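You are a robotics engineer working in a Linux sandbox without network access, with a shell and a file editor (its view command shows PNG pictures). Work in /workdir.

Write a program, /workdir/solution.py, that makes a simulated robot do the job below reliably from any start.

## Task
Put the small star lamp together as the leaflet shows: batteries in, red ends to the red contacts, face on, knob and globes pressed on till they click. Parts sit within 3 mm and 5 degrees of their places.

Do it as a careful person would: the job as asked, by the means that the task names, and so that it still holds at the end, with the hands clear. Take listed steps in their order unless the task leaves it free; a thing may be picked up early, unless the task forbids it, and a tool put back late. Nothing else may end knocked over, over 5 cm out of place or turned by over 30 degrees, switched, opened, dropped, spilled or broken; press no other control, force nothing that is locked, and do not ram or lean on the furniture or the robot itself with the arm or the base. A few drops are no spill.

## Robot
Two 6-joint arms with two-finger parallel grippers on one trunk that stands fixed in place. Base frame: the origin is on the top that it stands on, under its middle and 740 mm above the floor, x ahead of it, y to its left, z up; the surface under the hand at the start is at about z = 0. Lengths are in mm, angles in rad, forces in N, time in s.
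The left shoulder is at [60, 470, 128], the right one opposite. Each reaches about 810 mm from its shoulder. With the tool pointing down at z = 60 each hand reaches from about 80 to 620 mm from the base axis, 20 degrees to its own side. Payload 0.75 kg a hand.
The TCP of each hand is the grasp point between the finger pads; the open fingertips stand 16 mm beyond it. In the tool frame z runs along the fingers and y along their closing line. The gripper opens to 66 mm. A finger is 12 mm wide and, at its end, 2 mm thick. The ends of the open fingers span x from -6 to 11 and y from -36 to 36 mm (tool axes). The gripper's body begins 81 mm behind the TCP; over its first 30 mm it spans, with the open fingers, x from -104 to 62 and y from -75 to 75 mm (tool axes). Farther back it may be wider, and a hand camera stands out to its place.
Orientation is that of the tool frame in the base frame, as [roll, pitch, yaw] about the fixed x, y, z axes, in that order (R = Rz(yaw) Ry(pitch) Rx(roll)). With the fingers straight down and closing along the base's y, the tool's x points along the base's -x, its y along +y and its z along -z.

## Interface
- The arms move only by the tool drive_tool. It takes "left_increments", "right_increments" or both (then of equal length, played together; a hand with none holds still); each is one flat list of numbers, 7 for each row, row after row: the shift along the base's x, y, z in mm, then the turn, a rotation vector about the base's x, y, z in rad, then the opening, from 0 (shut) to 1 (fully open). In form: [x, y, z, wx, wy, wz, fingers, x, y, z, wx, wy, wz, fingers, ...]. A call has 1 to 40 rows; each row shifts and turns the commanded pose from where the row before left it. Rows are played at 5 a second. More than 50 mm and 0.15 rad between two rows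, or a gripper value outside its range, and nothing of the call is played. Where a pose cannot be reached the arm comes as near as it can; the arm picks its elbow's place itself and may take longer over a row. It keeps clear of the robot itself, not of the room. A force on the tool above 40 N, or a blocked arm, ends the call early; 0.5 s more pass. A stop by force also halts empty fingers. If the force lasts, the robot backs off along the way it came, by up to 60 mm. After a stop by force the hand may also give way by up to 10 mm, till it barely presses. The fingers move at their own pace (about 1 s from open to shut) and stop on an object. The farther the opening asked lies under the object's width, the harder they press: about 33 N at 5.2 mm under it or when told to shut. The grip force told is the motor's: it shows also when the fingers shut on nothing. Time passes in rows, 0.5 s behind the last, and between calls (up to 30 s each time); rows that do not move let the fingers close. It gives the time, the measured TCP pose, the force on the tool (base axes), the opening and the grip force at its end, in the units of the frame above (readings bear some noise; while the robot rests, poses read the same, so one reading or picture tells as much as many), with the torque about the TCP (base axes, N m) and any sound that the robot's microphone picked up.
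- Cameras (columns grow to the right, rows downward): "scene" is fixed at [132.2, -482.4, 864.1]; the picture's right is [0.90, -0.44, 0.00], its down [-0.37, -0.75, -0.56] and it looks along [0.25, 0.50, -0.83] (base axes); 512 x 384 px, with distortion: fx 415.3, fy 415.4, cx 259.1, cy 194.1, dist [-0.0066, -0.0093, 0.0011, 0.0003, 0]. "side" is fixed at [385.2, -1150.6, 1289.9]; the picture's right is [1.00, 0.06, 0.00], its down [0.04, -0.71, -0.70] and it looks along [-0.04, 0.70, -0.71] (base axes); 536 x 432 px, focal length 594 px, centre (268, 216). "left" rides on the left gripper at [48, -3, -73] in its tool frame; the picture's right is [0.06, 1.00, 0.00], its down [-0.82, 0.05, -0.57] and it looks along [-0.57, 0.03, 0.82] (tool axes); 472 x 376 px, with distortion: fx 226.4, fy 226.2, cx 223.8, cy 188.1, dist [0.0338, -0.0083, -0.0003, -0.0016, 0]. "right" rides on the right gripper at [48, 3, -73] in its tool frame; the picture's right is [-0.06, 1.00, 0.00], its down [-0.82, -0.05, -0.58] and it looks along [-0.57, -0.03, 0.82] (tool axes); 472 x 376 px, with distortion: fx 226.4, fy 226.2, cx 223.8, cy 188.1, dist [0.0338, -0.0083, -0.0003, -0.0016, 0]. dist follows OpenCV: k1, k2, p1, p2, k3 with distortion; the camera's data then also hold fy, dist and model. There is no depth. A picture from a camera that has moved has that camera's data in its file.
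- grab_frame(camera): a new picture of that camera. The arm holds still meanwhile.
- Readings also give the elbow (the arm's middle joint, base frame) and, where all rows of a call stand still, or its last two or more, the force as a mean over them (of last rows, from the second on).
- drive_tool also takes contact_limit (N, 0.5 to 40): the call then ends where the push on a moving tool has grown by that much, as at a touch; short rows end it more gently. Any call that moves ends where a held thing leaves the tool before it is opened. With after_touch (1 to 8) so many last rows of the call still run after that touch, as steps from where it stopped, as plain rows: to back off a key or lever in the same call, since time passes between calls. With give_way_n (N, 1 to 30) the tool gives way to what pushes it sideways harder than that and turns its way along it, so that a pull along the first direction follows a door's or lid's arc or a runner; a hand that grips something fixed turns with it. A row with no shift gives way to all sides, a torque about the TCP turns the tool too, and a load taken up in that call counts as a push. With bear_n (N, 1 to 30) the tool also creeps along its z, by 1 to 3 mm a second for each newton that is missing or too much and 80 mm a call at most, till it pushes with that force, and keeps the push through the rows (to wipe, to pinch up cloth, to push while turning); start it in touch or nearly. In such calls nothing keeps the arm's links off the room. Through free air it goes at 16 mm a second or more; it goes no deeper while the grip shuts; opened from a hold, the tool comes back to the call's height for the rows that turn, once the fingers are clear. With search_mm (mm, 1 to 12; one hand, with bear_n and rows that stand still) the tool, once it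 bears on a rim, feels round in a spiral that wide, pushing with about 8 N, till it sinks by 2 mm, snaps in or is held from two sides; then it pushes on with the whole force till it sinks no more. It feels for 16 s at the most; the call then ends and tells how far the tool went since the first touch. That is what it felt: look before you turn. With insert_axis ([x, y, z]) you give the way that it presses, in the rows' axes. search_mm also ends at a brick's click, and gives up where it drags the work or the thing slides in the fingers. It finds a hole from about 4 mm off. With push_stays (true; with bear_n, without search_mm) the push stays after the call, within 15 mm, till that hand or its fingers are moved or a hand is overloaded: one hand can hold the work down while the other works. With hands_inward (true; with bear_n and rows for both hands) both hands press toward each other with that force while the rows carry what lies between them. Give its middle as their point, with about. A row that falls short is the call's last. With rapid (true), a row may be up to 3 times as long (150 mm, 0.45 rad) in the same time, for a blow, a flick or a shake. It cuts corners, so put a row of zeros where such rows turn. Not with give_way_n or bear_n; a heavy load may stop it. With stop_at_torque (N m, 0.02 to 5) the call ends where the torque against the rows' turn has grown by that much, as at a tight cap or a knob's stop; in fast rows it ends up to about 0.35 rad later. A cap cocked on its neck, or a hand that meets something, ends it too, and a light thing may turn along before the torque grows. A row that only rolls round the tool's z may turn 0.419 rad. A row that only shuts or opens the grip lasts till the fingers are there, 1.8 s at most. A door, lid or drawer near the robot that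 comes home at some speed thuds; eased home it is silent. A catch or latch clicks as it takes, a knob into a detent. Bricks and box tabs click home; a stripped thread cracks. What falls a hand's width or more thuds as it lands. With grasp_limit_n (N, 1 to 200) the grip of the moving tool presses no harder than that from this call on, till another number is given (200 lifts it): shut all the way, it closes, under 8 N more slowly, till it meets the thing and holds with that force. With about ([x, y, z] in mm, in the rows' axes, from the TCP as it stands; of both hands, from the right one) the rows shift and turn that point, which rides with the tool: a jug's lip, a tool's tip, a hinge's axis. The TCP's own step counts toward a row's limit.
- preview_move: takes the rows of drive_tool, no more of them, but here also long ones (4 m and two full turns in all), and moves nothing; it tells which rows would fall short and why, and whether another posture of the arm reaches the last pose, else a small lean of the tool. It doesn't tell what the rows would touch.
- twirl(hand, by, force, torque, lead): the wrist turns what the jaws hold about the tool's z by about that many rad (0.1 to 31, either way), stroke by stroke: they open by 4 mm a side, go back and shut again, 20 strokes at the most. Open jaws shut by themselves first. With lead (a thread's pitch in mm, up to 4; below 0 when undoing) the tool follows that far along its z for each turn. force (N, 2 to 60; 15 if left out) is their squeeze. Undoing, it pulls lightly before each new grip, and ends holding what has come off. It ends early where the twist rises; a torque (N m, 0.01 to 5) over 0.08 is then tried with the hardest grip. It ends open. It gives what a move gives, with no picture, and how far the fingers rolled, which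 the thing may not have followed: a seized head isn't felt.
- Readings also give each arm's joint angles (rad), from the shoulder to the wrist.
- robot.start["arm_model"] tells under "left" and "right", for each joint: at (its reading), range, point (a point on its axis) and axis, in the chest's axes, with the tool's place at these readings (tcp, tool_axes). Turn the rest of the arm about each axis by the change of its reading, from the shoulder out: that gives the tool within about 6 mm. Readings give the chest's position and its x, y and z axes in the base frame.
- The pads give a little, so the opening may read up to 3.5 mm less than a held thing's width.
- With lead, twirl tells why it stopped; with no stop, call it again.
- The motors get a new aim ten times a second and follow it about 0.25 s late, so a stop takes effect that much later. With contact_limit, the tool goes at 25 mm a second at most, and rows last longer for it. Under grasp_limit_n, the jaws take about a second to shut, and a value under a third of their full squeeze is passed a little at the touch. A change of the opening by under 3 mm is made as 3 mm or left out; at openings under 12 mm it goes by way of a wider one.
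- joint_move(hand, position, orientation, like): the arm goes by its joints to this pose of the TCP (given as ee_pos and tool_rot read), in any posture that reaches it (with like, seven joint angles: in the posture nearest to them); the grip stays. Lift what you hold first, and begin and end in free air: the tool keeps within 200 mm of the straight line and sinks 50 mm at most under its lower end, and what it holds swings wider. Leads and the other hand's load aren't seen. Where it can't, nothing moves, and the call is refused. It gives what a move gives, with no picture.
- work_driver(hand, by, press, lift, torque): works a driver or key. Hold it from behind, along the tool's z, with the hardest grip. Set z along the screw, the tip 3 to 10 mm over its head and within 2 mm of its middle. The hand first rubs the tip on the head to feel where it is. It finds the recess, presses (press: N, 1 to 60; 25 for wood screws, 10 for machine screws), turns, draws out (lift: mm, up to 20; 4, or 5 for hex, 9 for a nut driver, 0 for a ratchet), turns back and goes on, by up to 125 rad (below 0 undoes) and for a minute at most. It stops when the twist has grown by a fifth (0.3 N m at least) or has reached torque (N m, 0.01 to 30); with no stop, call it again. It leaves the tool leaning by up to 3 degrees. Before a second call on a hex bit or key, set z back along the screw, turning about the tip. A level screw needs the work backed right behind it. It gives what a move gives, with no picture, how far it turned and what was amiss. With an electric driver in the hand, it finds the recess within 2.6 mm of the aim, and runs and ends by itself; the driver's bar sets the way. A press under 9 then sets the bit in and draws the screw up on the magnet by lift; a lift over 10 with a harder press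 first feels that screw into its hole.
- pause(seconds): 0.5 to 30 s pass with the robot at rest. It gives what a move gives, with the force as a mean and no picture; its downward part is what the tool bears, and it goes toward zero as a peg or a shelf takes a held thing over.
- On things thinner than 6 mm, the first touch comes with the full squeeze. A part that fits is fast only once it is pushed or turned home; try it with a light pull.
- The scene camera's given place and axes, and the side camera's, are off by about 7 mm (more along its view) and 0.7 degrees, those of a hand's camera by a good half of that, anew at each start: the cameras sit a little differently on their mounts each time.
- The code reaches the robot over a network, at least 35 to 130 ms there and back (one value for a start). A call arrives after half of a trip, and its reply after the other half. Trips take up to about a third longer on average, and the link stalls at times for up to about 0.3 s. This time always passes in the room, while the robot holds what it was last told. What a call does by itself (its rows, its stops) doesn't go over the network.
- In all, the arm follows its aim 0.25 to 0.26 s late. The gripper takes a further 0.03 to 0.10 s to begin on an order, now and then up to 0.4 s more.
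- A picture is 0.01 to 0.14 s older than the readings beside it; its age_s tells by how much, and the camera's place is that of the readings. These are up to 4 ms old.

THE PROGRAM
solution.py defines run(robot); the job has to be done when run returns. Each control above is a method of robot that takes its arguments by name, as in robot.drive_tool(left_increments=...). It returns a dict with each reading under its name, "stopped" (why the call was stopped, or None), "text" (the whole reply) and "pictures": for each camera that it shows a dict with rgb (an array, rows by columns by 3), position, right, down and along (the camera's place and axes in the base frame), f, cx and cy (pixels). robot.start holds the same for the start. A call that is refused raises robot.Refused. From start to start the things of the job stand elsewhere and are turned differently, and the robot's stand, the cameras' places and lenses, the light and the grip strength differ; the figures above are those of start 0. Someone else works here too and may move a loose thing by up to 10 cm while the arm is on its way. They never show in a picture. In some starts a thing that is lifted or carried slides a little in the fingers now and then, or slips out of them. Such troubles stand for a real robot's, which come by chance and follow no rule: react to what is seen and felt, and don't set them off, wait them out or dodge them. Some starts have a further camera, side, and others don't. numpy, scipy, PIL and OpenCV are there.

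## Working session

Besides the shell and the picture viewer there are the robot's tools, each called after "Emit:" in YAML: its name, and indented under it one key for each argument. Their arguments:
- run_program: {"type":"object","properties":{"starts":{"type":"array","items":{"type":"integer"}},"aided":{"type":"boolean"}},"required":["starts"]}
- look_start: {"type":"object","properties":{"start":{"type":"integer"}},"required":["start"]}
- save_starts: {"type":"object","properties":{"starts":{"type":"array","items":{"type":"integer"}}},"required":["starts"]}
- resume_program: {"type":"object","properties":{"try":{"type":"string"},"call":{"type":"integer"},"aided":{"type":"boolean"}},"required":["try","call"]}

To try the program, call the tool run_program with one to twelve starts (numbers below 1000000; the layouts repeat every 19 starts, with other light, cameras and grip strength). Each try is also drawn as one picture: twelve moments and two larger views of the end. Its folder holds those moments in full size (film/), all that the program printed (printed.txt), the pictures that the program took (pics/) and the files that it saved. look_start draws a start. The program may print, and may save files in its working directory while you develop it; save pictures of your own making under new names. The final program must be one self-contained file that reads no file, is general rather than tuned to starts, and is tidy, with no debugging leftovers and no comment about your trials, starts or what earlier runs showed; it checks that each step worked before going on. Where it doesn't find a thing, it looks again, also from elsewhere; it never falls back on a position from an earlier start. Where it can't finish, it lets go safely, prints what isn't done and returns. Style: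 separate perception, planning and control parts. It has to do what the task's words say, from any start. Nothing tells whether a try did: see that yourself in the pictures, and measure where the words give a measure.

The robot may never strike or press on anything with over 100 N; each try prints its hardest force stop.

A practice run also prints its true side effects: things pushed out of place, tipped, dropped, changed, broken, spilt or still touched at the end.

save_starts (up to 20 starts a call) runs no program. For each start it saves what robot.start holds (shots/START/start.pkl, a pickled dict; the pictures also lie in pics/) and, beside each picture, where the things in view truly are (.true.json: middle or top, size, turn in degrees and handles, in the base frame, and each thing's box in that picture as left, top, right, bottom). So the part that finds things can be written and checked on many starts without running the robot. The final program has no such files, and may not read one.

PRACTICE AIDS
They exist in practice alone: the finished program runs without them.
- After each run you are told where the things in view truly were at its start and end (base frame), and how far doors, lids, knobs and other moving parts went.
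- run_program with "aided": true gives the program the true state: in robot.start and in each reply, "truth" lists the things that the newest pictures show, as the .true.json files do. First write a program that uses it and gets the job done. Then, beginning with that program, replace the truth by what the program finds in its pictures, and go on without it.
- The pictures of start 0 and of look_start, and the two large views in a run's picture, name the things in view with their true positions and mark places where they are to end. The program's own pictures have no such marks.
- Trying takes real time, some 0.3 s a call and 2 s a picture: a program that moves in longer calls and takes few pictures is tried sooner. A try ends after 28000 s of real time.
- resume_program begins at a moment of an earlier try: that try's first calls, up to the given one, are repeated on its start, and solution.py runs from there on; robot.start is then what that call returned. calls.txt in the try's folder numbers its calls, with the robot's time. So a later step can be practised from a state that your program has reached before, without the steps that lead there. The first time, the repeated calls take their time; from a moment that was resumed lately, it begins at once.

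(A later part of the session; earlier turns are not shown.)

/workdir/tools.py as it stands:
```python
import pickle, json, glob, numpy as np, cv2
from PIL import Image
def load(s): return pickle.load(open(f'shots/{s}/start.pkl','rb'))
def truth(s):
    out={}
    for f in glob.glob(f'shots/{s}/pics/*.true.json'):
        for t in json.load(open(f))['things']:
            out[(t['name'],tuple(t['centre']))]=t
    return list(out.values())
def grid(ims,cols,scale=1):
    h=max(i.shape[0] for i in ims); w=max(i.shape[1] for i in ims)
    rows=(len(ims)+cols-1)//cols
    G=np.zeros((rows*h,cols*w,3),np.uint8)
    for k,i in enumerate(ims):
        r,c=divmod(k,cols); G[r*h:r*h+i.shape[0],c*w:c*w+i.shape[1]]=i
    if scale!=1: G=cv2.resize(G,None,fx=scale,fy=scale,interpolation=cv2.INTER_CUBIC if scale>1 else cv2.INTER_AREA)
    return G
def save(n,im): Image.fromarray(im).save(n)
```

View /workdir/v/a.png

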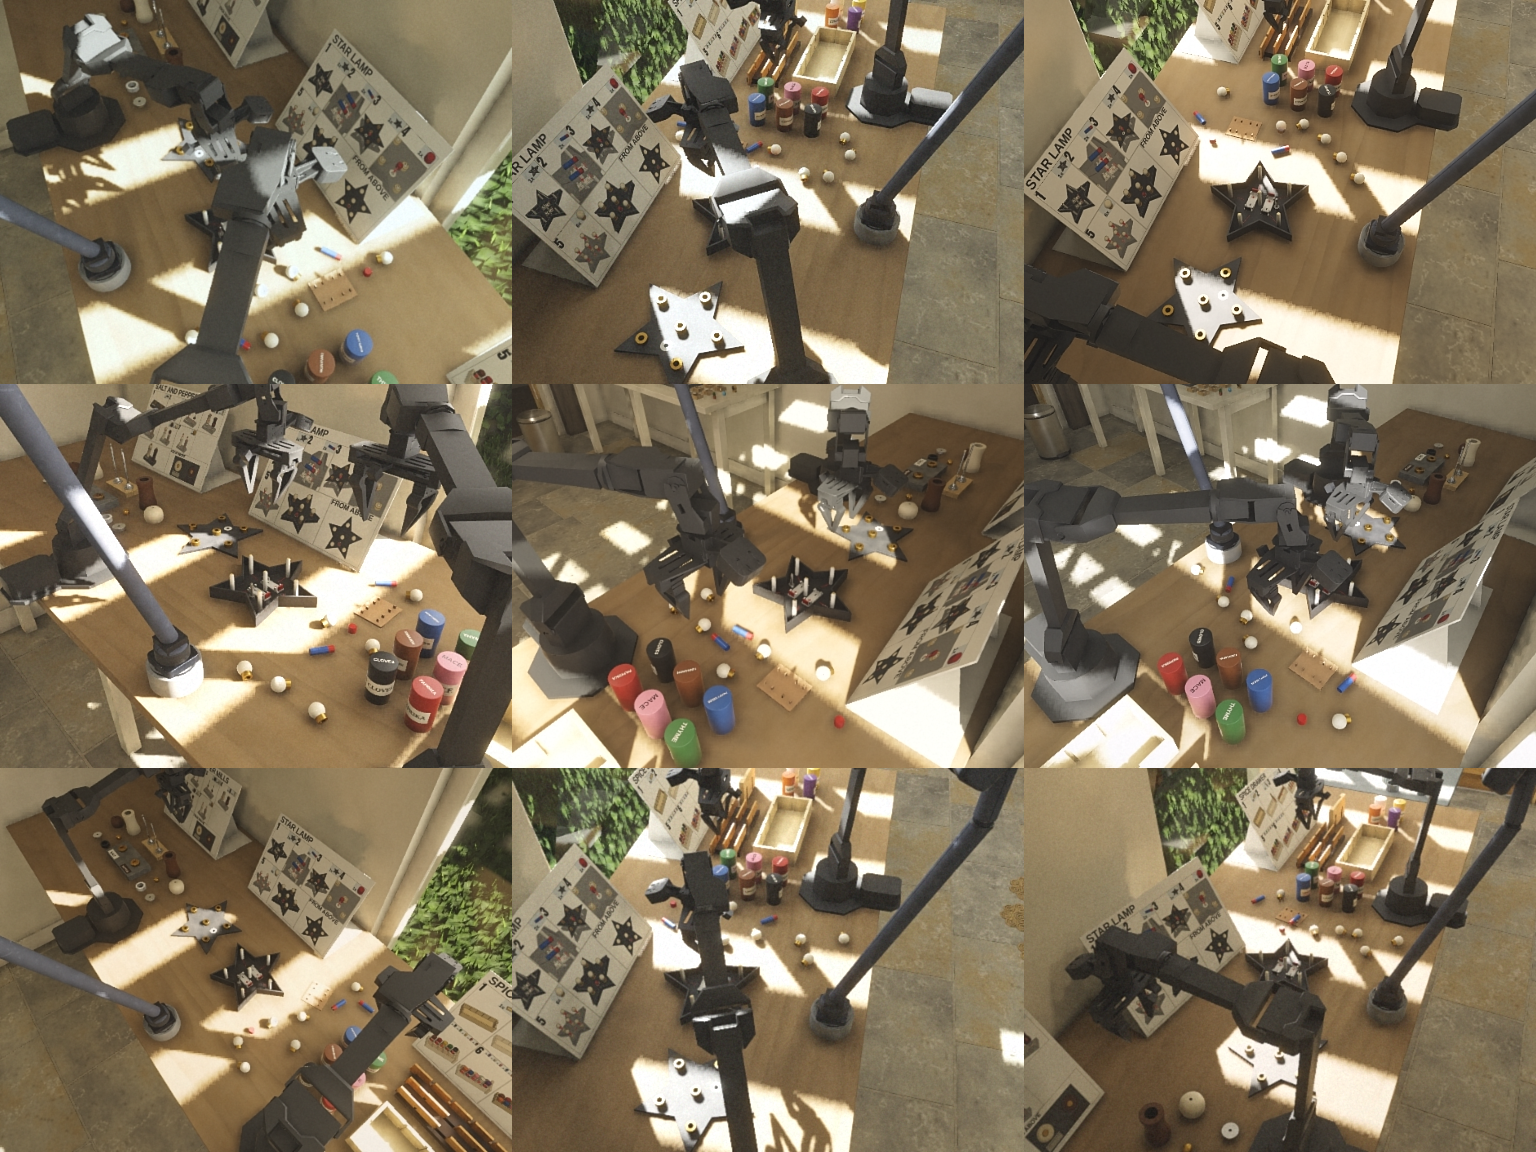

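View /workdir/v/b.png

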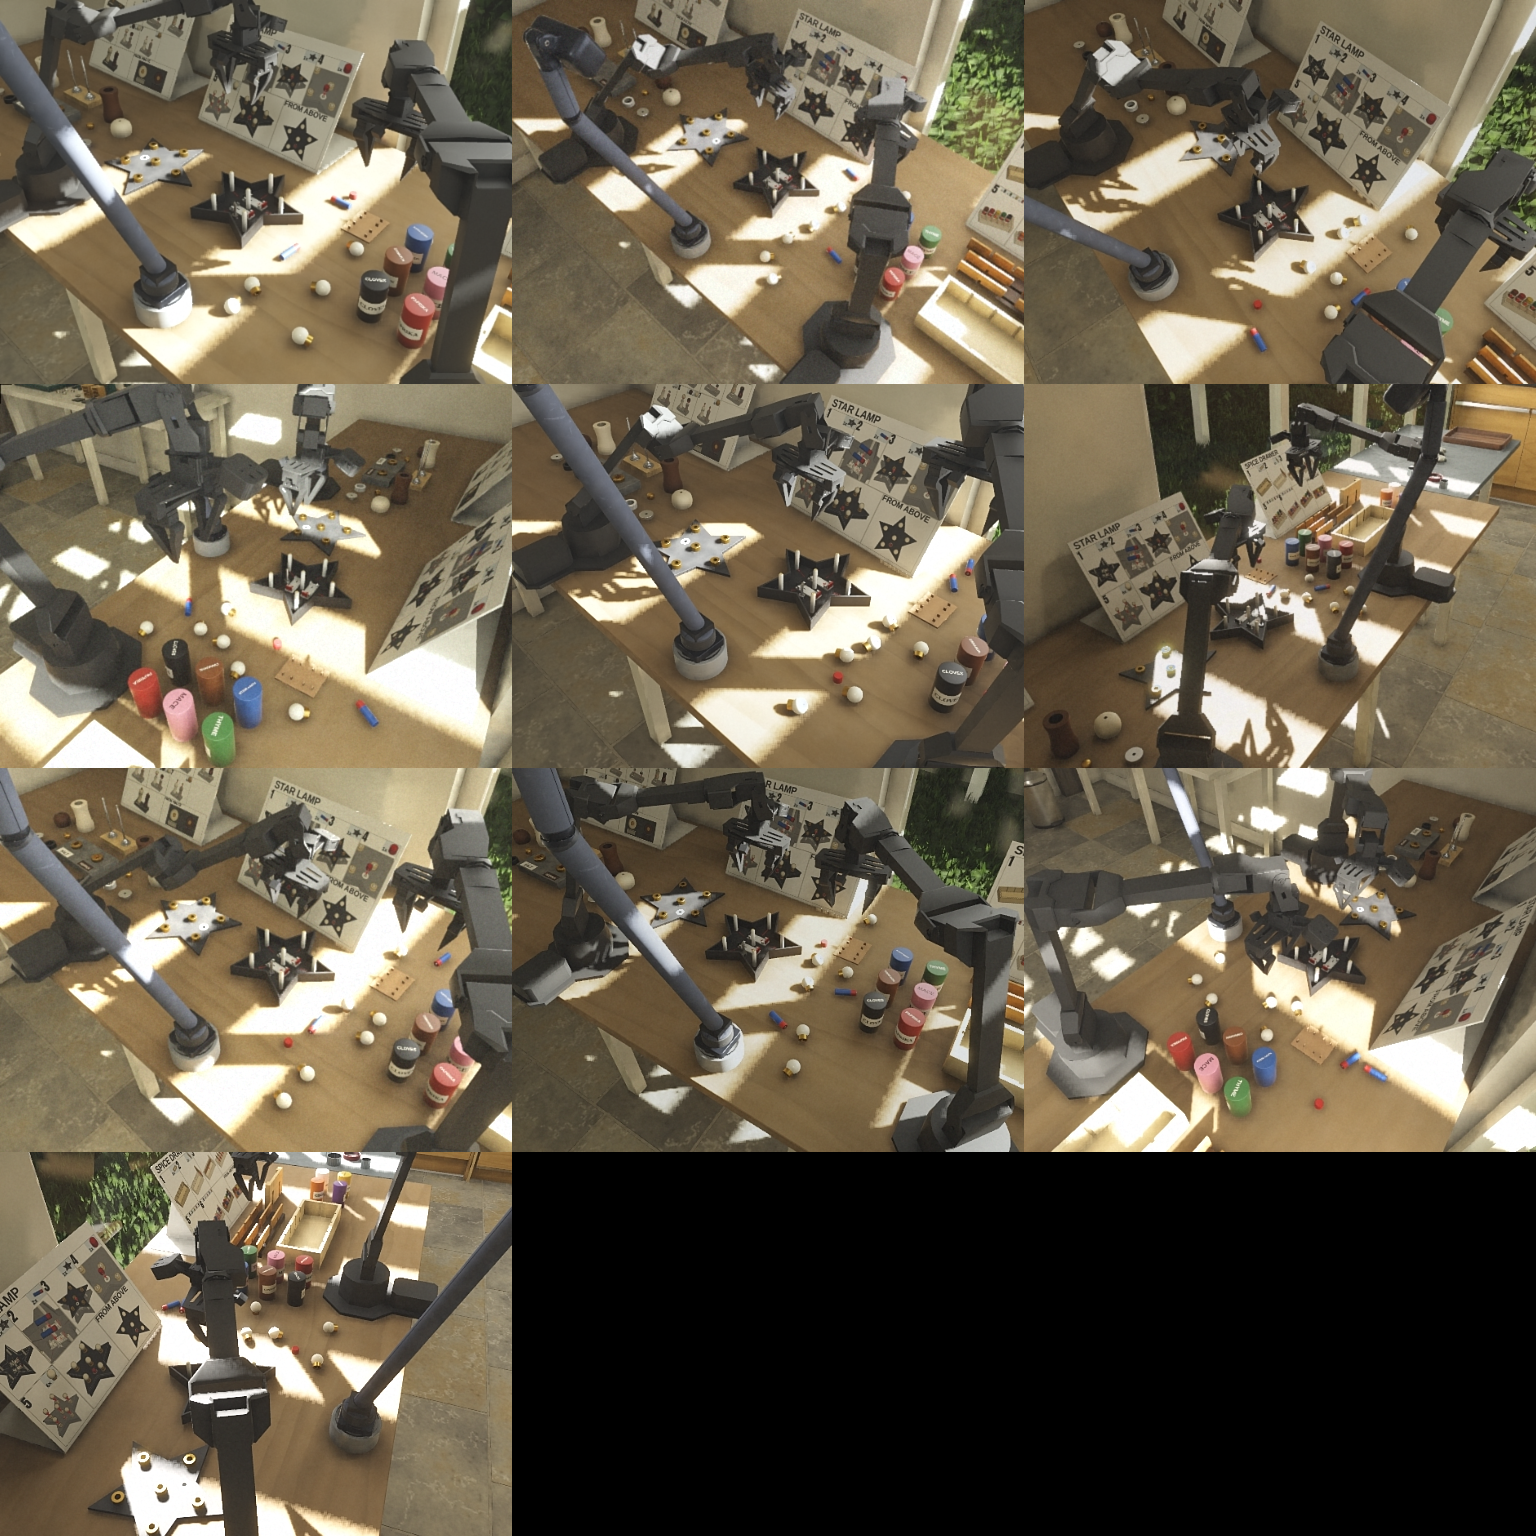

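```bash
cd /workdir; grep -v -e tin -e leaflet -e mill layouts.txt | sed -n '85,400p' | sed 's/\[28.0, 27.0, 34.0\]//; s/\.0//g'; python3 -c "
from tools import *
import matplotlib
" 
```

```text
7 ['scene', 'right', 'left', 'side'] [287.3, -9, 211.1] [354.9, -332, 283.8] [0, -0.1, 127.9] [  4.3 644.7 952.1] (384, 512, 3) (376, 472, 3) 226.4
     battery [221, -297, 7] [50, 14, 14] -140 0
     battery [493, -217, 7] [50, 14, 14] -28 0
     dimmer knob [509, -294, 7] [18, 18, 14] 157 0
     lamp globe [241, -227, 13]  -152 77
     lamp globe [339, -319, 13]  -94 77
     lamp globe [87, -170, 13]  -31 77
     lamp globe [6, -269, 13]  -166 77
     lamp globe [120, -233, 13]  -17 77
     lamp globe [323, -185, 13]  -70 77
     star face plate [262, 252, 10] [251, 239, 20] -60 0
     star lamp case [315, -30, 29] [243, 232, 58] -90 0
8 ['scene', 'right', 'left', 'side'] [396.2, 470.1, 278.9] [375.2, -399, 285.5] [0, -0.2, 127.8] [-114.3  953.3 1024.6] (384, 512, 3) (376, 472, 3) 226.4
     battery [522, -311, 7] [50, 14, 14] 61 0
     battery [365, -253, 11] [50, 14, 14] 75 0
     dimmer knob [386, -198, 7] [18, 18, 14] 113 0
     lamp globe [113, -193, 13]  73 77
     lamp globe [288, -224, 13]  34 77
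     lamp globe [38, -274, 13]  -49 77
     lamp globe [212, -256, 13]  89 77
     lamp globe [161, -261, 13]  -28 77
     lamp globe [460, -360, 13]  12 77
     star face plate [202, 265, 10] [251, 239, 20] -9 0
9 ['scene', 'right', 'left', 'side'] [334.2, 115, 263.4] [363.8, -203.3, 213.2] [-0.1, -0.1, 128] [-347.4 -528.8  716.7] (384, 512, 3) (376, 472, 3) 226.4
     battery [254, -86, 7] [50, 14, 14] -5 0
     battery [455, -73, 7] [50, 14, 14] 90 0
     battery card [426, -155, 6] [70, 84, 12] -90 0
     dimmer knob [494, -80, 7] [18, 18, 14] -25 0
     lamp globe [133, -95, 13]  157 77
     lamp globe [102, -231, 13]  -167 77
     lamp globe [212, -192, 13]  19 77
     lamp globe [75, -99, 13]  -71 77
     lamp globe [459, -274, 13]  -29 77
     lamp globe [342, -182, 13]  -22 77
     star face plate [280, 347, 10] [251, 239, 20] -180 0
10 ['scene', 'right', 'left', 'side'] [349.1, 43.6, 210.8] [348.8, -295.5, 267.8] [-0.1, -0, 128.2] [-389.3 -651.  1159.3] (384, 512, 3) (376, 472, 3) 226.4
     battery [218, -302, 7] [50, 14, 14] 77 0
     battery [465, -175, 7] [50, 14, 14] -102 0
     battery card [426, -255, 6] [70, 84, 12] -90 0
     dimmer knob [554, -219, 7] [18, 18, 14] 107 0
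     lamp globe [96, -180, 13]  -135 77
     lamp globe [62, -236, 13]  -116 77
     lamp globe [249, -208, 13]  93 77
     lamp globe [343, -222, 13]  62 77
     lamp globe [176, -184, 13]  -85 77
     lamp globe [494, -335, 13]  137 77
     star face plate [291, 266, 10] [251, 239, 20] -1 0
     star lamp case [315, -30, 29] [243, 232, 58] -90 0
11 ['scene', 'right', 'left', 'side'] [287.1, 5.8, 210.7] [427.4, -418.4, 254.2] [0.1, -0, 128] [ -16.3 -475.1  876.5] (384, 512, 3) (376, 472, 3) 226.4
     battery [99, -253, 7] [50, 14, 14] 83 0
     battery [332, -320, 7] [50, 14, 14] -1 0
     dimmer knob [144, -192, 7] [18, 18, 14] -75 0
     lamp globe [257, -307, 13]  -92 77
     lamp globe [287, -195, 13]  16 77
     lamp globe [413, -182, 13]  -89 77
     lamp globe [537, -284, 13]  -44 77
     lamp globe [468, -183, 13]  62 77
     lamp globe [318, -260, 13]  -139 77
     star face plate [341, 259, 10] [251, 239, 20] 84 0
     star lamp case [315, -30, 29] [243, 232, 58] -90 0
12 ['scene', 'right', 'left', 'side'] [287.9, -2, 214.1] [277.2, -357.3, 319.8] [0.1, 0, 128] [ 628.9 -705.7  637.3] (384, 512, 3) (376, 472, 3) 226.4
     battery [562, -269, 7] [50, 14, 14] 148 0
     battery [113, -230, 7] [50, 14, 14] 127 0
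     dimmer knob [346, -216, 7] [18, 18, 14] 106 0
     lamp globe [85, -337, 13]  -180 77
     lamp globe [184, -271, 13]  44 77
     lamp globe [317, -320, 13]  -173 77
     lamp globe [247, -277, 13]  115 77
     lamp globe [200, -192, 13]  -95 77
     lamp globe [461, -336, 13]  -55 77
     star face plate [234, 239, 10] [251, 239, 20] -71 0
     star lamp case [315, -30, 29] [243, 232, 58] -90 0
13 ['scene', 'right', 'left', 'side'] [286.9, 0, 210.9] [282.6, -309, 333] [-0, -0.1, 128] [-360.1 -523.3  754.1] (384, 512, 3) (376, 472, 3) 226.4
     battery [603, -249, 7] [50, 14, 14] -162 0
     battery [528, -248, 7] [50, 14, 14] 33 0
     dimmer knob [141, -220, 7] [18, 18, 14] -171 0
     lamp globe [190, -199, 13]  16 77
     lamp globe [42, -209, 13]  26 77
     lamp globe [322, -215, 13]  160 77
     lamp globe [248, -221, 13]  72 77
     lamp globe [299, -298, 13]  107 77
     lamp globe [127, -264, 13]  10 77
     star face plate [211, 254, 10] [251, 239, 20] 176 0
     star lamp case [315, -30, 29] [243, 232, 58] -90 0
14 ['scene', 'right', 'left', 'side'] [287.1, 8.8, 210.9] [344.3, -393.2, 311.5] [0.2, 0, 128] [-451.   892.1  861. ] (384, 512, 3) (376, 472, 3) 226.4
     battery [218, -296, 7] [50, 14, 14] -126 0
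     battery [344, -195, 7] [50, 14, 14] 103 0
     dimmer knob [489, -330, 7] [18, 18, 14] -137 0
     lamp globe [58, -246, 13]  -1 77
     lamp globe [276, -314, 13]  -155 77
     lamp globe [223, -214, 13]  76 77
     lamp globe [134, -316, 13]  -34 77
     lamp globe [129, -214, 13]  42 77
     lamp globe [294, -197, 13]  176 77
     star face plate [348, 252, 10] [251, 239, 20] -54 0
     star lamp case [315, -30, 29] [243, 232, 58] -90 0
15 ['scene', 'right', 'left', 'side'] [287.2, -9.3, 209.9] [321.9, -267.1, 269.7] [0.1, -0, 127.9] [-297.7 -461.   810.3] (384, 512, 3) (376, 472, 3) 226.4
     battery [212, -148, 7] [50, 14, 14] -177 0
     battery [564, -258, 7] [50, 14, 14] 170 0
     dimmer knob [138, -131, 7] [18, 18, 14] 155 0
     lamp globe [309, -239, 13]  -23 77
     lamp globe [104, -204, 13]  -17 77
     lamp globe [293, -169, 17]  111 0
     lamp globe [249, -245, 13]  15 77
     lamp globe [517, -170, 13]  87 77
     lamp globe [31, -207, 13]  -14 77
     star face plate [268, 314, 10] [251, 239, 20] 0 0
     star lamp case [315, 20, 29] [243, 232, 58] -90 0
16 ['scene', 'right', 'left', 'side'] [329.5, 126.5, 212.4] [336.1, -101.9, 212] [-0.2, -0.1, 127.9] [-354.4 -367.   758.1] (384, 512, 3) (376, 472, 3) 226.4
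     battery [130, -62, 7] [50, 14, 14] -110 0
     battery [281, -153, 7] [50, 14, 14] -63 0
     battery card [426, -105, 6] [70, 84, 12] -90 0
     dimmer knob [404, -34, 7] [18, 18, 14] -146 0
     lamp globe [333, -128, 13]  37 77
     lamp globe [41, -149, 13]  79 77
     lamp globe [549, -100, 13]  55 77
     lamp globe [253, -68, 13]  138 77
     lamp globe [126, -126, 13]  120 77
     lamp globe [336, -48, 13]  -38 77
     star face plate [348, 403, 10] [251, 239, 20] -54 0
     star lamp case [315, 120, 29] [243, 232, 58] -90 0
17 ['scene', 'right', 'left', 'side'] [335.1, 110, 212] [316.8, -154.7, 213.2] [-0.2, -0, 127.9] [ 629.6 -541.3  762. ] (384, 512, 3) (376, 472, 3) 226.4
     battery [514, -144, 7] [50, 14, 14] -107 7
     battery [571, -136, 7] [50, 14, 14] -177 0
     battery card [426, -155, 6] [70, 84, 12] -90 0
     dimmer knob [513, -265, 7] [18, 18, 14] 8 0
     lamp globe [328, -208, 13]  65 77
     lamp globe [279, -134, 13]  160 77
     lamp globe [74, -100, 13]  74 77
     lamp globe [80, -194, 13]  132 77
     lamp globe [158, -217, 13]  -177 77
     lamp globe [341, -104, 13]  -133 77
     star face plate [319, 353, 10] [251, 239, 20] -60 0
     star lamp case [315, 70, 29] [243, 232, 58] -90 0
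18 ['scene', 'right', 'left', 'side'] [286.7, 8.1, 210.8] [357.7, -416.8, 289.9] [-0.1, -0, 127.8] [ -4.8 632.9 816.8] (384, 512, 3) (376, 472, 3) 226.4
     battery [503, -264, 7] [50, 14, 14] 101 95
     battery [536, -254, 7] [50, 14, 14] 50 0
     dimmer knob [176, -194, 7] [18, 18, 14] -102 0
     lamp globe [117, -168, 13]  12 77
     lamp globe [114, -296, 13]  119 77
     lamp globe [433, -191, 13]  -167 77
     lamp globe [305, -206, 13]  33 77
     lamp globe [238, -231, 13]  94 77
     lamp globe [314, -305, 17]  79 0
     star face plate [324, 253, 10] [251, 239, 20] -56 0
     star lamp case [315, -30, 29] [243, 232, 58] -90 0Traceback (most recent call last):
  File "<string>", line 3, in <module>
    import matplotlib
ModuleNotFoundError: No module named 'matplotlib'
```

Emit:
look_start:
  start: 6

```text
time_s: 0.0
left_ee_pos: [396.6, 469.8, 291.2]
left_tool_rot: [3.14, -0.019, 3.135]
left_force: [-0.3, 0.7, 0.1]
left_moment: [-0.04, 0.0, 0.03]
left_gripper_width: 66.0
left_gripper_force: 0.0
left_joint angles: [0.003, -0.042, 0.0, 1.41, -0.002, 1.792, -0.005]
left_elbow: [106.1, 469.9, 430.0]
right_ee_pos: [384.8, -442.1, 297.7]
right_tool_rot: [-3.138, -0.019, 3.141]
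right_force: [0.2, 0.0, -1.3]
right_moment: [0.04, 0.0, -0.02]
right_gripper_width: 66.0
right_gripper_force: 0.0
right_joint angles: [0.086, -0.075, 0.0, 1.424, -0.002, 1.812, 0.084]
right_elbow: [96.9, -467.0, 432.1]
chest position: [-0.2, -0.1, 128.0]
chest axes: [[1.0, 0.0004, 0.0], [-0.0004, 1.0, 0.0], [0.0, 0.0, 1.0]]
pictures: runs/002_start6/pics/000_scene.png, runs/002_start6/pics/000_right.png, runs/002_start6/pics/000_left.png, runs/002_start6/pics/000_side.png
```

View /workdir/runs/002_start6/pics/000_side.png

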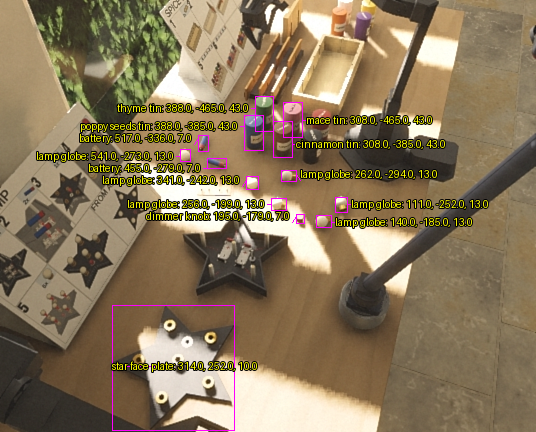

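```bash
cd /workdir; python3 -c "
from tools import *
save('v/a.png',grid([load(s)['pictures']['left']['rgb'] for s in [0,1,3,4,5,7,9,10,11]],3))
save('v/b.png',grid([load(s)['pictures']['right']['rgb'] for s in [0,1,3,4,5,7,9,10,11]],3))
"; python3 - <<'EOF'
import json,glob
names=set()
for f in glob.glob('/workdir/shots/*/pics/*.true.json'):
    j=json.load(open(f))
    names|=set(j.keys())
    for t in j['things']:
        names.add((t['name'],tuple(t.keys())))
for n in names: print(n)
EOF
```

```text
('lamp globe', ('name', 'centre', 'size', 'yaw', 'tilt', 'foot_top_z', 'box'))
('cinnamon tin', ('name', 'centre', 'size', 'yaw', 'tilt', 'foot_top_z'))
('cloves tin', ('name', 'centre', 'size', 'yaw', 'tilt', 'foot_top_z'))
('pepper mill barrel', ('name', 'centre', 'size', 'yaw', 'tilt', 'foot_top_z'))
('star face plate', ('name', 'centre', 'size', 'yaw', 'tilt', 'foot_top_z'))
('cinnamon tin', ('name', 'centre', 'size', 'yaw', 'tilt', 'foot_top_z', 'box'))
('star lamp case', ('name', 'centre', 'size', 'yaw', 'tilt', 'foot_top_z'))
('star face plate', ('name', 'centre', 'size', 'yaw', 'tilt', 'foot_top_z', 'box'))
('mace tin', ('name', 'centre', 'size', 'yaw', 'tilt', 'foot_top_z'))
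('poppy seeds tin', ('name', 'centre', 'size', 'yaw', 'tilt', 'foot_top_z'))
('thyme tin', ('name', 'centre', 'size', 'yaw', 'tilt', 'foot_top_z'))
('cloves tin', ('name', 'centre', 'size', 'yaw', 'tilt', 'foot_top_z', 'box'))
('pepper mill barrel', ('name', 'centre', 'size', 'yaw', 'tilt', 'foot_top_z', 'box'))
things
('star lamp case', ('name', 'centre', 'size', 'yaw', 'tilt', 'foot_top_z', 'box'))
('dimmer knob', ('name', 'centre', 'size', 'yaw', 'tilt', 'foot_top_z'))
('poppy seeds tin', ('name', 'centre', 'size', 'yaw', 'tilt', 'foot_top_z', 'box'))
('mace tin', ('name', 'centre', 'size', 'yaw', 'tilt', 'foot_top_z', 'box'))
('paprika tin', ('name', 'centre', 'size', 'yaw', 'tilt', 'foot_top_z'))
('thyme tin', ('name', 'centre', 'size', 'yaw', 'tilt', 'foot_top_z', 'box'))
('dimmer knob', ('name', 'centre', 'size', 'yaw', 'tilt', 'foot_top_z', 'box'))
time_s
('paprika tin', ('name', 'centre', 'size', 'yaw', 'tilt', 'foot_top_z', 'box'))
('leaflet', ('name', 'centre', 'size', 'yaw', 'tilt', 'foot_top_z', 'box'))
('battery', ('name', 'centre', 'size', 'yaw', 'tilt', 'foot_top_z'))
('salt mill head', ('name', 'centre', 'size', 'yaw', 'tilt', 'foot_top_z'))
('salt mill head', ('name', 'centre', 'size', 'yaw', 'tilt', 'foot_top_z', 'box'))
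('lamp globe', ('name', 'centre', 'size', 'yaw', 'tilt', 'foot_top_z'))
('battery', ('name', 'centre', 'size', 'yaw', 'tilt', 'foot_top_z', 'box'))
('battery card', ('name', 'centre', 'size', 'yaw', 'tilt', 'foot_top_z', 'box'))
```

View /workdir/v/a.png

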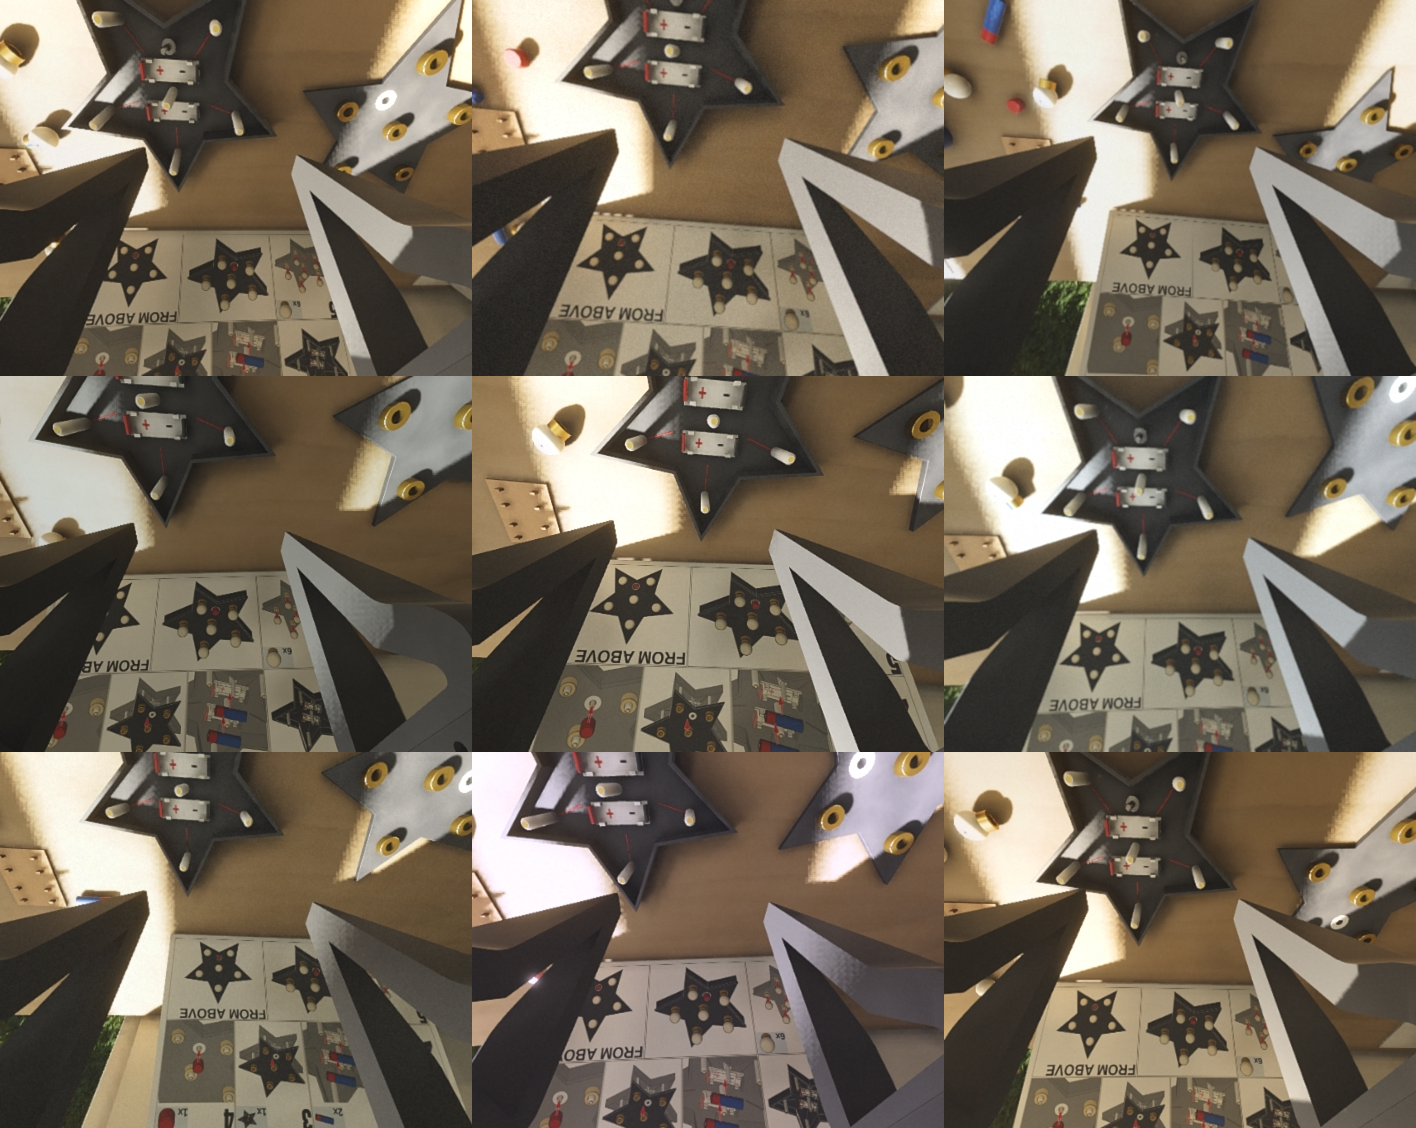

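View /workdir/v/b.png

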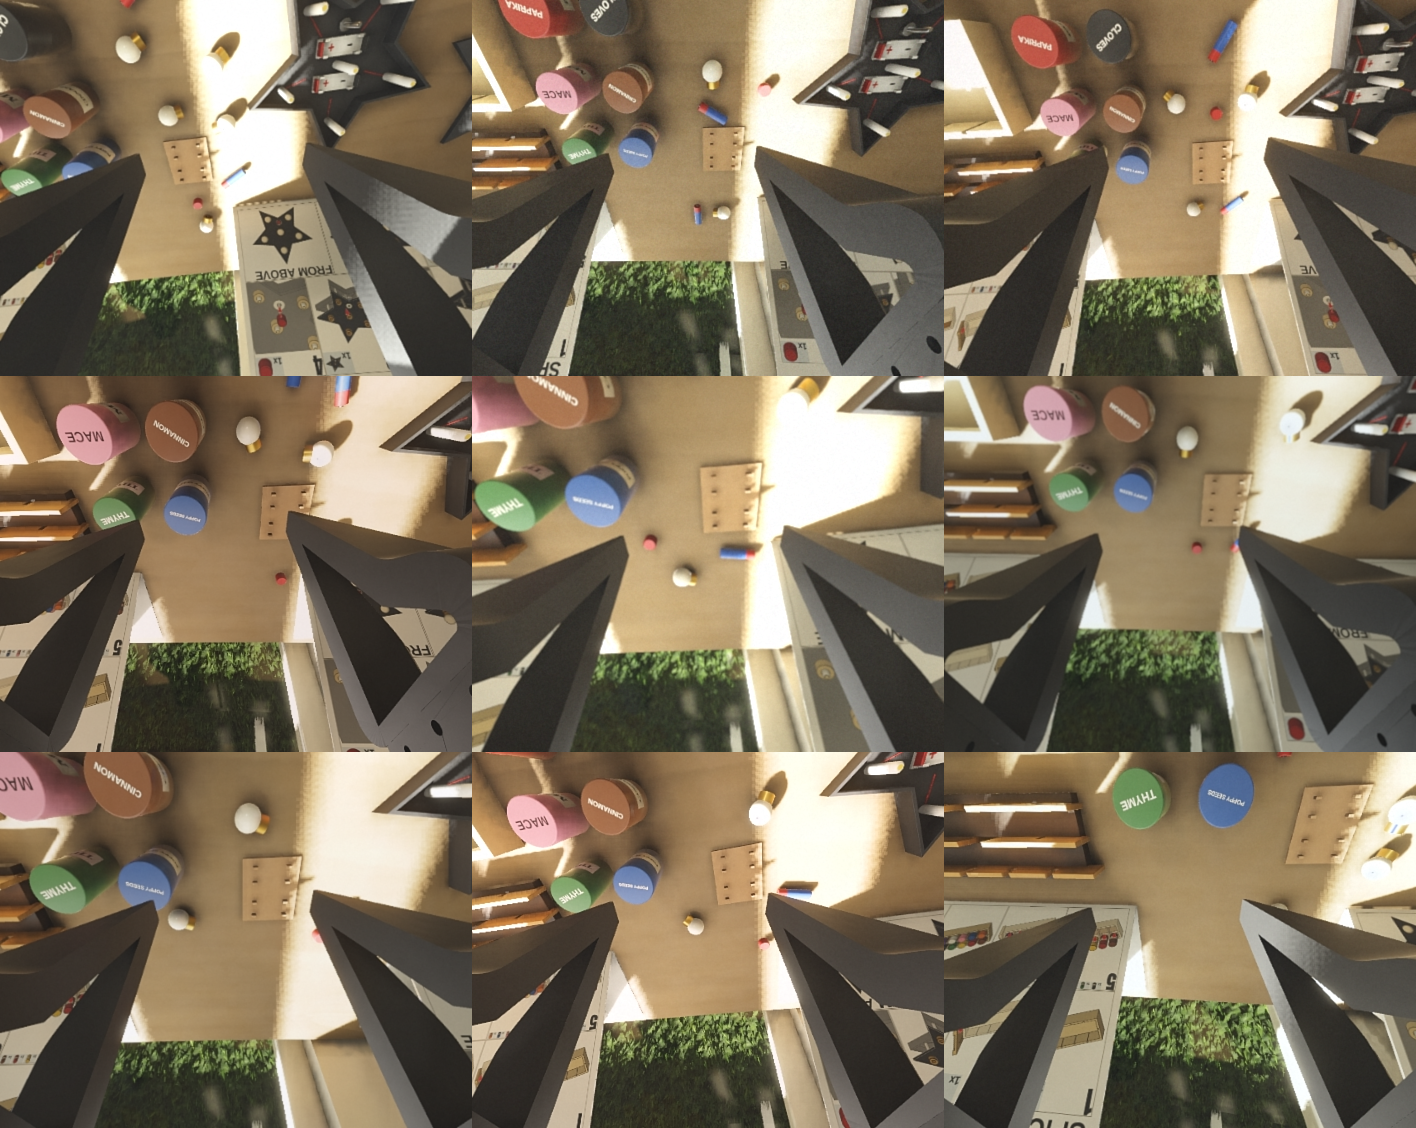

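```bash
cd /workdir; cat > solution.py <<'EOF'
import numpy as np, os, sys, pickle, time
from scipy.spatial.transform import Rotation as Rot
DOWN=np.array([[-1,0,0],[0,1,0],[0,0,-1.]])
def Rz(a): return Rot.from_rotvec([0,0,np.radians(a)]).as_matrix()
def Ry(a): return Rot.from_rotvec([0,np.radians(a),0]).as_matrix()
def Rx(a): return Rot.from_rotvec([np.radians(a),0,0]).as_matrix()
class Arm:
    def __init__(s,robot,side):
        s.r=robot; s.side=side; s.last=robot.start
        s.p,s.R=s.meas(); s.g=1.0
    def meas(s):
        return np.array(s.last[s.side+'_ee_pos']),Rot.from_euler('xyz',s.last[s.side+'_tool_rot']).as_matrix()
    def go(s,p,R,g=None,step=30,**kw):
        if g is not None: s.g=g
        d=np.array(p,float)-s.p; w=Rot.from_matrix(R@s.R.T).as_rotvec()
        n=int(max(1,np.ceil(np.linalg.norm(d)/step),np.ceil(np.linalg.norm(w)/0.12)))
        rows=[list(d/n)+list(w/n)+[s.g]]*n+[[0]*6+[s.g]]*2
        s.last=s.r.drive_tool(**{s.side+'_increments':[float(x) for r in rows for x in r]},**kw)
        s.p=np.array(p,float); s.R=R
        mp,mR=s.meas()
        print(s.side,'cmd',np.round(s.p,1),'err',np.round(mp-s.p,1),np.round(np.degrees(Rot.from_matrix(mR@R.T).as_rotvec()),2),s.last['stopped'],s.last[s.side+'_force'],s.last['time_s'],list(s.last.get('pictures',{})))
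def run(robot):
    print(os.getcwd(),os.listdir('.'),os.path.exists('/workdir/tools.py'),os.cpu_count())
    print([a for a in dir(robot) if not a.startswith('_')])
    print(robot.start.get('truth'))
    L=Arm(robot,'left'); R=Arm(robot,'right')
    def pic(a):
        r=robot.grab_frame(camera=a.side); return r
    R.go([330,-330,250],DOWN)
    print(R.last['text']); print(R.last.keys())
    # leaflet
    for y,z in [(130,190),(20,190),(-80,190),(130,110),(20,110),(-80,110)]:
        L.go([500+(z-110)*0.5,y,z],Ry(-30)@DOWN); r=pic(L)
    print(r['text'],r.keys())
    # case
    L.go([315,-30,130],DOWN); pic(L)
    L.go([290,-30,85],DOWN); pic(L)
    L.go([250,-30,85],DOWN); pic(L)
    L.go([315,-30,85],Rz(-90)@DOWN); pic(L)
    L.go([290,-30,80],Ry(-30)@DOWN); pic(L)
    L.go([348,253,130],DOWN); pic(L)
    L.go([348,253,60],DOWN); pic(L)
    L.go([300,253,50],Ry(-40)@DOWN); pic(L)
    L.go([300,300,200],DOWN)
    R.go([340,-265,150],DOWN)
    R.go([340,-265,50],DOWN); pic(R)
    R.go([320,-265,50],Ry(-30)@DOWN); pic(R)
    R.go([426,-255,50],DOWN); pic(R)
    R.go([515,-256,40],DOWN); pic(R)
    R.go([467,-183,40],DOWN); pic(R)
    R.go([364,-188,50],DOWN); pic(R)
    R.go([282,-191,50],DOWN); pic(R)
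    R.go([282,-191,150],DOWN)
    print(R.last.get('truth'))
EOF
```

```text
(no output)
```

Emit:
run_program:
  starts: [0]
  aided: true

```text
start 0: the program ran to its end; ended at 52 s after 46 calls; force stops 0; side effects: none; picture: runs/003_start0/film.png
truly, at the start (base frame, mm): star face plate middle [348.0, 253.0, 10.0], turned -54.0 degrees; battery middle [199.0, -268.0, 7.0], turned -57.0 degrees; battery middle [467.0, -183.0, 7.0], turned -55.0 degrees; lamp globe middle [282.0, -191.0, 13.0], turned 32.0 degrees; lamp globe middle [340.0, -265.0, 13.0], turned 9.0 degrees; lamp globe middle [119.0, -220.0, 13.0], turned -68.0 degrees; lamp globe middle [566.0, -246.0, 13.0], turned 72.0 degrees; lamp globe middle [255.0, -293.0, 13.0], turned 26.0 degrees; lamp globe middle [364.0, -188.0, 13.0], turned -162.0 degrees; dimmer knob middle [515.0, -256.0, 7.0], turned -99.0 degrees; star lamp case middle [315.0, -30.0, 29.0], turned -90.0 degrees; cinnamon tin middle [308.0, -385.0, 43.0], turned -124.0 degrees; cloves tin middle [228.0, -385.0, 43.0], turned -56.0 degrees; battery card middle [426.0, -255.0, 6.0], turned -90.0 degrees; poppy seeds tin middle [388.0, -385.0, 43.0], turned -107.0 degrees; leaflet middle [631.0, 20.0, 133.0], turned -90.0 degrees
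truly, at the end (base frame, mm): star face plate middle [348.0, 253.0, 10.0], turned -54.0 degrees; battery middle [199.0, -268.0, 7.0], turned -57.0 degrees; battery middle [467.0, -183.0, 7.0], turned -55.0 degrees; lamp globe middle [282.0, -191.0, 13.0], turned 32.0 degrees; lamp globe middle [340.0, -265.0, 13.0], turned 9.0 degrees; lamp globe middle [119.0, -220.0, 13.0], turned -68.0 degrees; lamp globe middle [566.0, -246.0, 13.0], turned 72.0 degrees; lamp globe middle [255.0, -293.0, 13.0], turned 26.0 degrees; lamp globe middle [364.0, -188.0, 13.0], turned -162.0 degrees; dimmer knob middle [515.0, -256.0, 7.0], turned -99.0 degrees; salt mill head middle [323.0, 455.0, 20.0], turned 90.0 degrees; pepper mill barrel middle [358.0, 540.0, 46.0], turned 90.0 degrees; star lamp case middle [315.0, -30.0, 29.0], turned -90.0 degrees; battery card middle [426.0, -255.0, 6.0], turned -90.0 degrees; drive plate middle [218.0, 475.0, 6.0], turned 90.0 degrees; cinnamon tin middle [308.0, -385.0, 43.0], turned -124.0 degrees
88.   50.] err [ 0.7 -4.9 -5.4] [-0.26  0.57  0.21] None [6.2, 2.9, -2.3] 48.8 []
right cmd [ 282. -191.   50.] err [ 2.5 -2.5 -2.5] [-0.26  0.23 -0.21] None [3.5, 4.0, -0.8] 50.4 []
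right cmd [ 282. -191.  150.] err [-0.1 -4.8 -7.3] [-0.78  0.69 -0.09] None [-0.3, -1.0, -2.6] 52.3 []
[{'name': 'star face plate', 'centre': [348.0, 253.0, 10.0], 'size': [251.0, 239.0, 20.0], 'yaw': -54.0, 'tilt': 0, 'foot_top_z': [0.0, 20.0]}, {'name': 'battery', 'centre': [199.0, -268.0, 7.0], 'size': [50.0, 14.0, 14.0], 'yaw': -57.0, 'tilt': 0, 'foot_top_z': [0.0, 14.0]}, {'name': 'battery', 'centre': [467.0, -183.0, 7.0], 'size': [50.0, 14.0, 14.0], 'yaw': -55.0, 'tilt': 0, 'foot_top_z': [0.0, 14.0]}, {'name': 'lamp globe', 'centre': [282.0, -191.0, 13.0], 'size': [28.0, 27.0, 34.0], 'yaw': 32.0, 'tilt': 77, 'foot_top_z': [-4.0, 30.0]}, {'name': 'lamp globe', 'centre': [340.0, -265.0, 13.0], 'size': [28.0, 27.0, 34.0], 'yaw': 9.0, 'tilt': 77, 'foot_top_z': [-4.0, 30.0]}, {'name': 'lamp globe', 'centre': [119.0, -220.0, 13.0], 'size': [28.0, 27.0, 34.0], 'yaw': -68.0, 'tilt': 77, 'foot_top_z': [-4.0, 30.0]}, {'name': 'lamp globe', 'centre': [566.0, -246.0, 13.0], 'size': [28.0, 27.0, 34.0], 'yaw': 72.0, 'tilt': 77, 'foot_top_z': [-4.0, 30.0]}, {'name': 'lamp globe', 'centre': [255.0, -293.0, 13.0], 'size': [28.0, 27.0, 34.0], 'yaw': 26.0, 'tilt': 77, 'foot_top_z': [-4.0, 30.0]}, {'name': 'lamp globe', 'centre': [364.0, -188.0, 13.0], 'size': [28.0, 27.0, 34.0], 'yaw': -162.0, 'tilt': 77, 'foot_top_z': [-4.0, 30.0]}, {'name': 'dimmer knob', 'centre': [515.0, -256.0, 7.0], 'size': [18.0, 18.0, 14.0], 'yaw': -99.0, 'tilt': 0, 'foot_top_z': [0.0, 14.0]}, {'name': 'salt mill head', 'centre': [323.0, 455.0, 20.0], 'size': [56.0, 56.0, 39.0], 'yaw': 90.0, 'tilt': 0, 'foot_top_z': [0.0, 39.0]}, {'name': 'pepper mill barrel', 'centre': [358.0, 540.0, 46.0], 'size': [56.0, 56.0, 91.0], 'yaw': 90.0, 'tilt': 0, 'foot_top_z': [0.0, 91.0]}, {'name': 'star lamp case', 'centre': [315.0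, -30.0, 29.0], 'size': [243.0, 232.0, 58.0], 'yaw': -90.0, 'tilt': 0, 'foot_top_z': [0.0, 58.0]}, {'name': 'battery card', 'centre': [426.0, -255.0, 6.0], 'size': [70.0, 84.0, 12.0], 'yaw': -90.0, 'tilt': 0, 'foot_top_z': [0.0, 12.0]}, {'name': 'drive plate', 'centre': [218.0, 475.0, 6.0], 'size': [37.0, 35.0, 12.0], 'yaw': 90.0, 'tilt': 0, 'foot_top_z': [0.0, 12.0]}, {'name': 'cinnamon tin', 'centre': [308.0, -385.0, 43.0], 'size': [48.0, 48.0, 85.0], 'yaw': -124.0, 'tilt': 0, 'foot_top_z': [0.0, 85.0]}]
```

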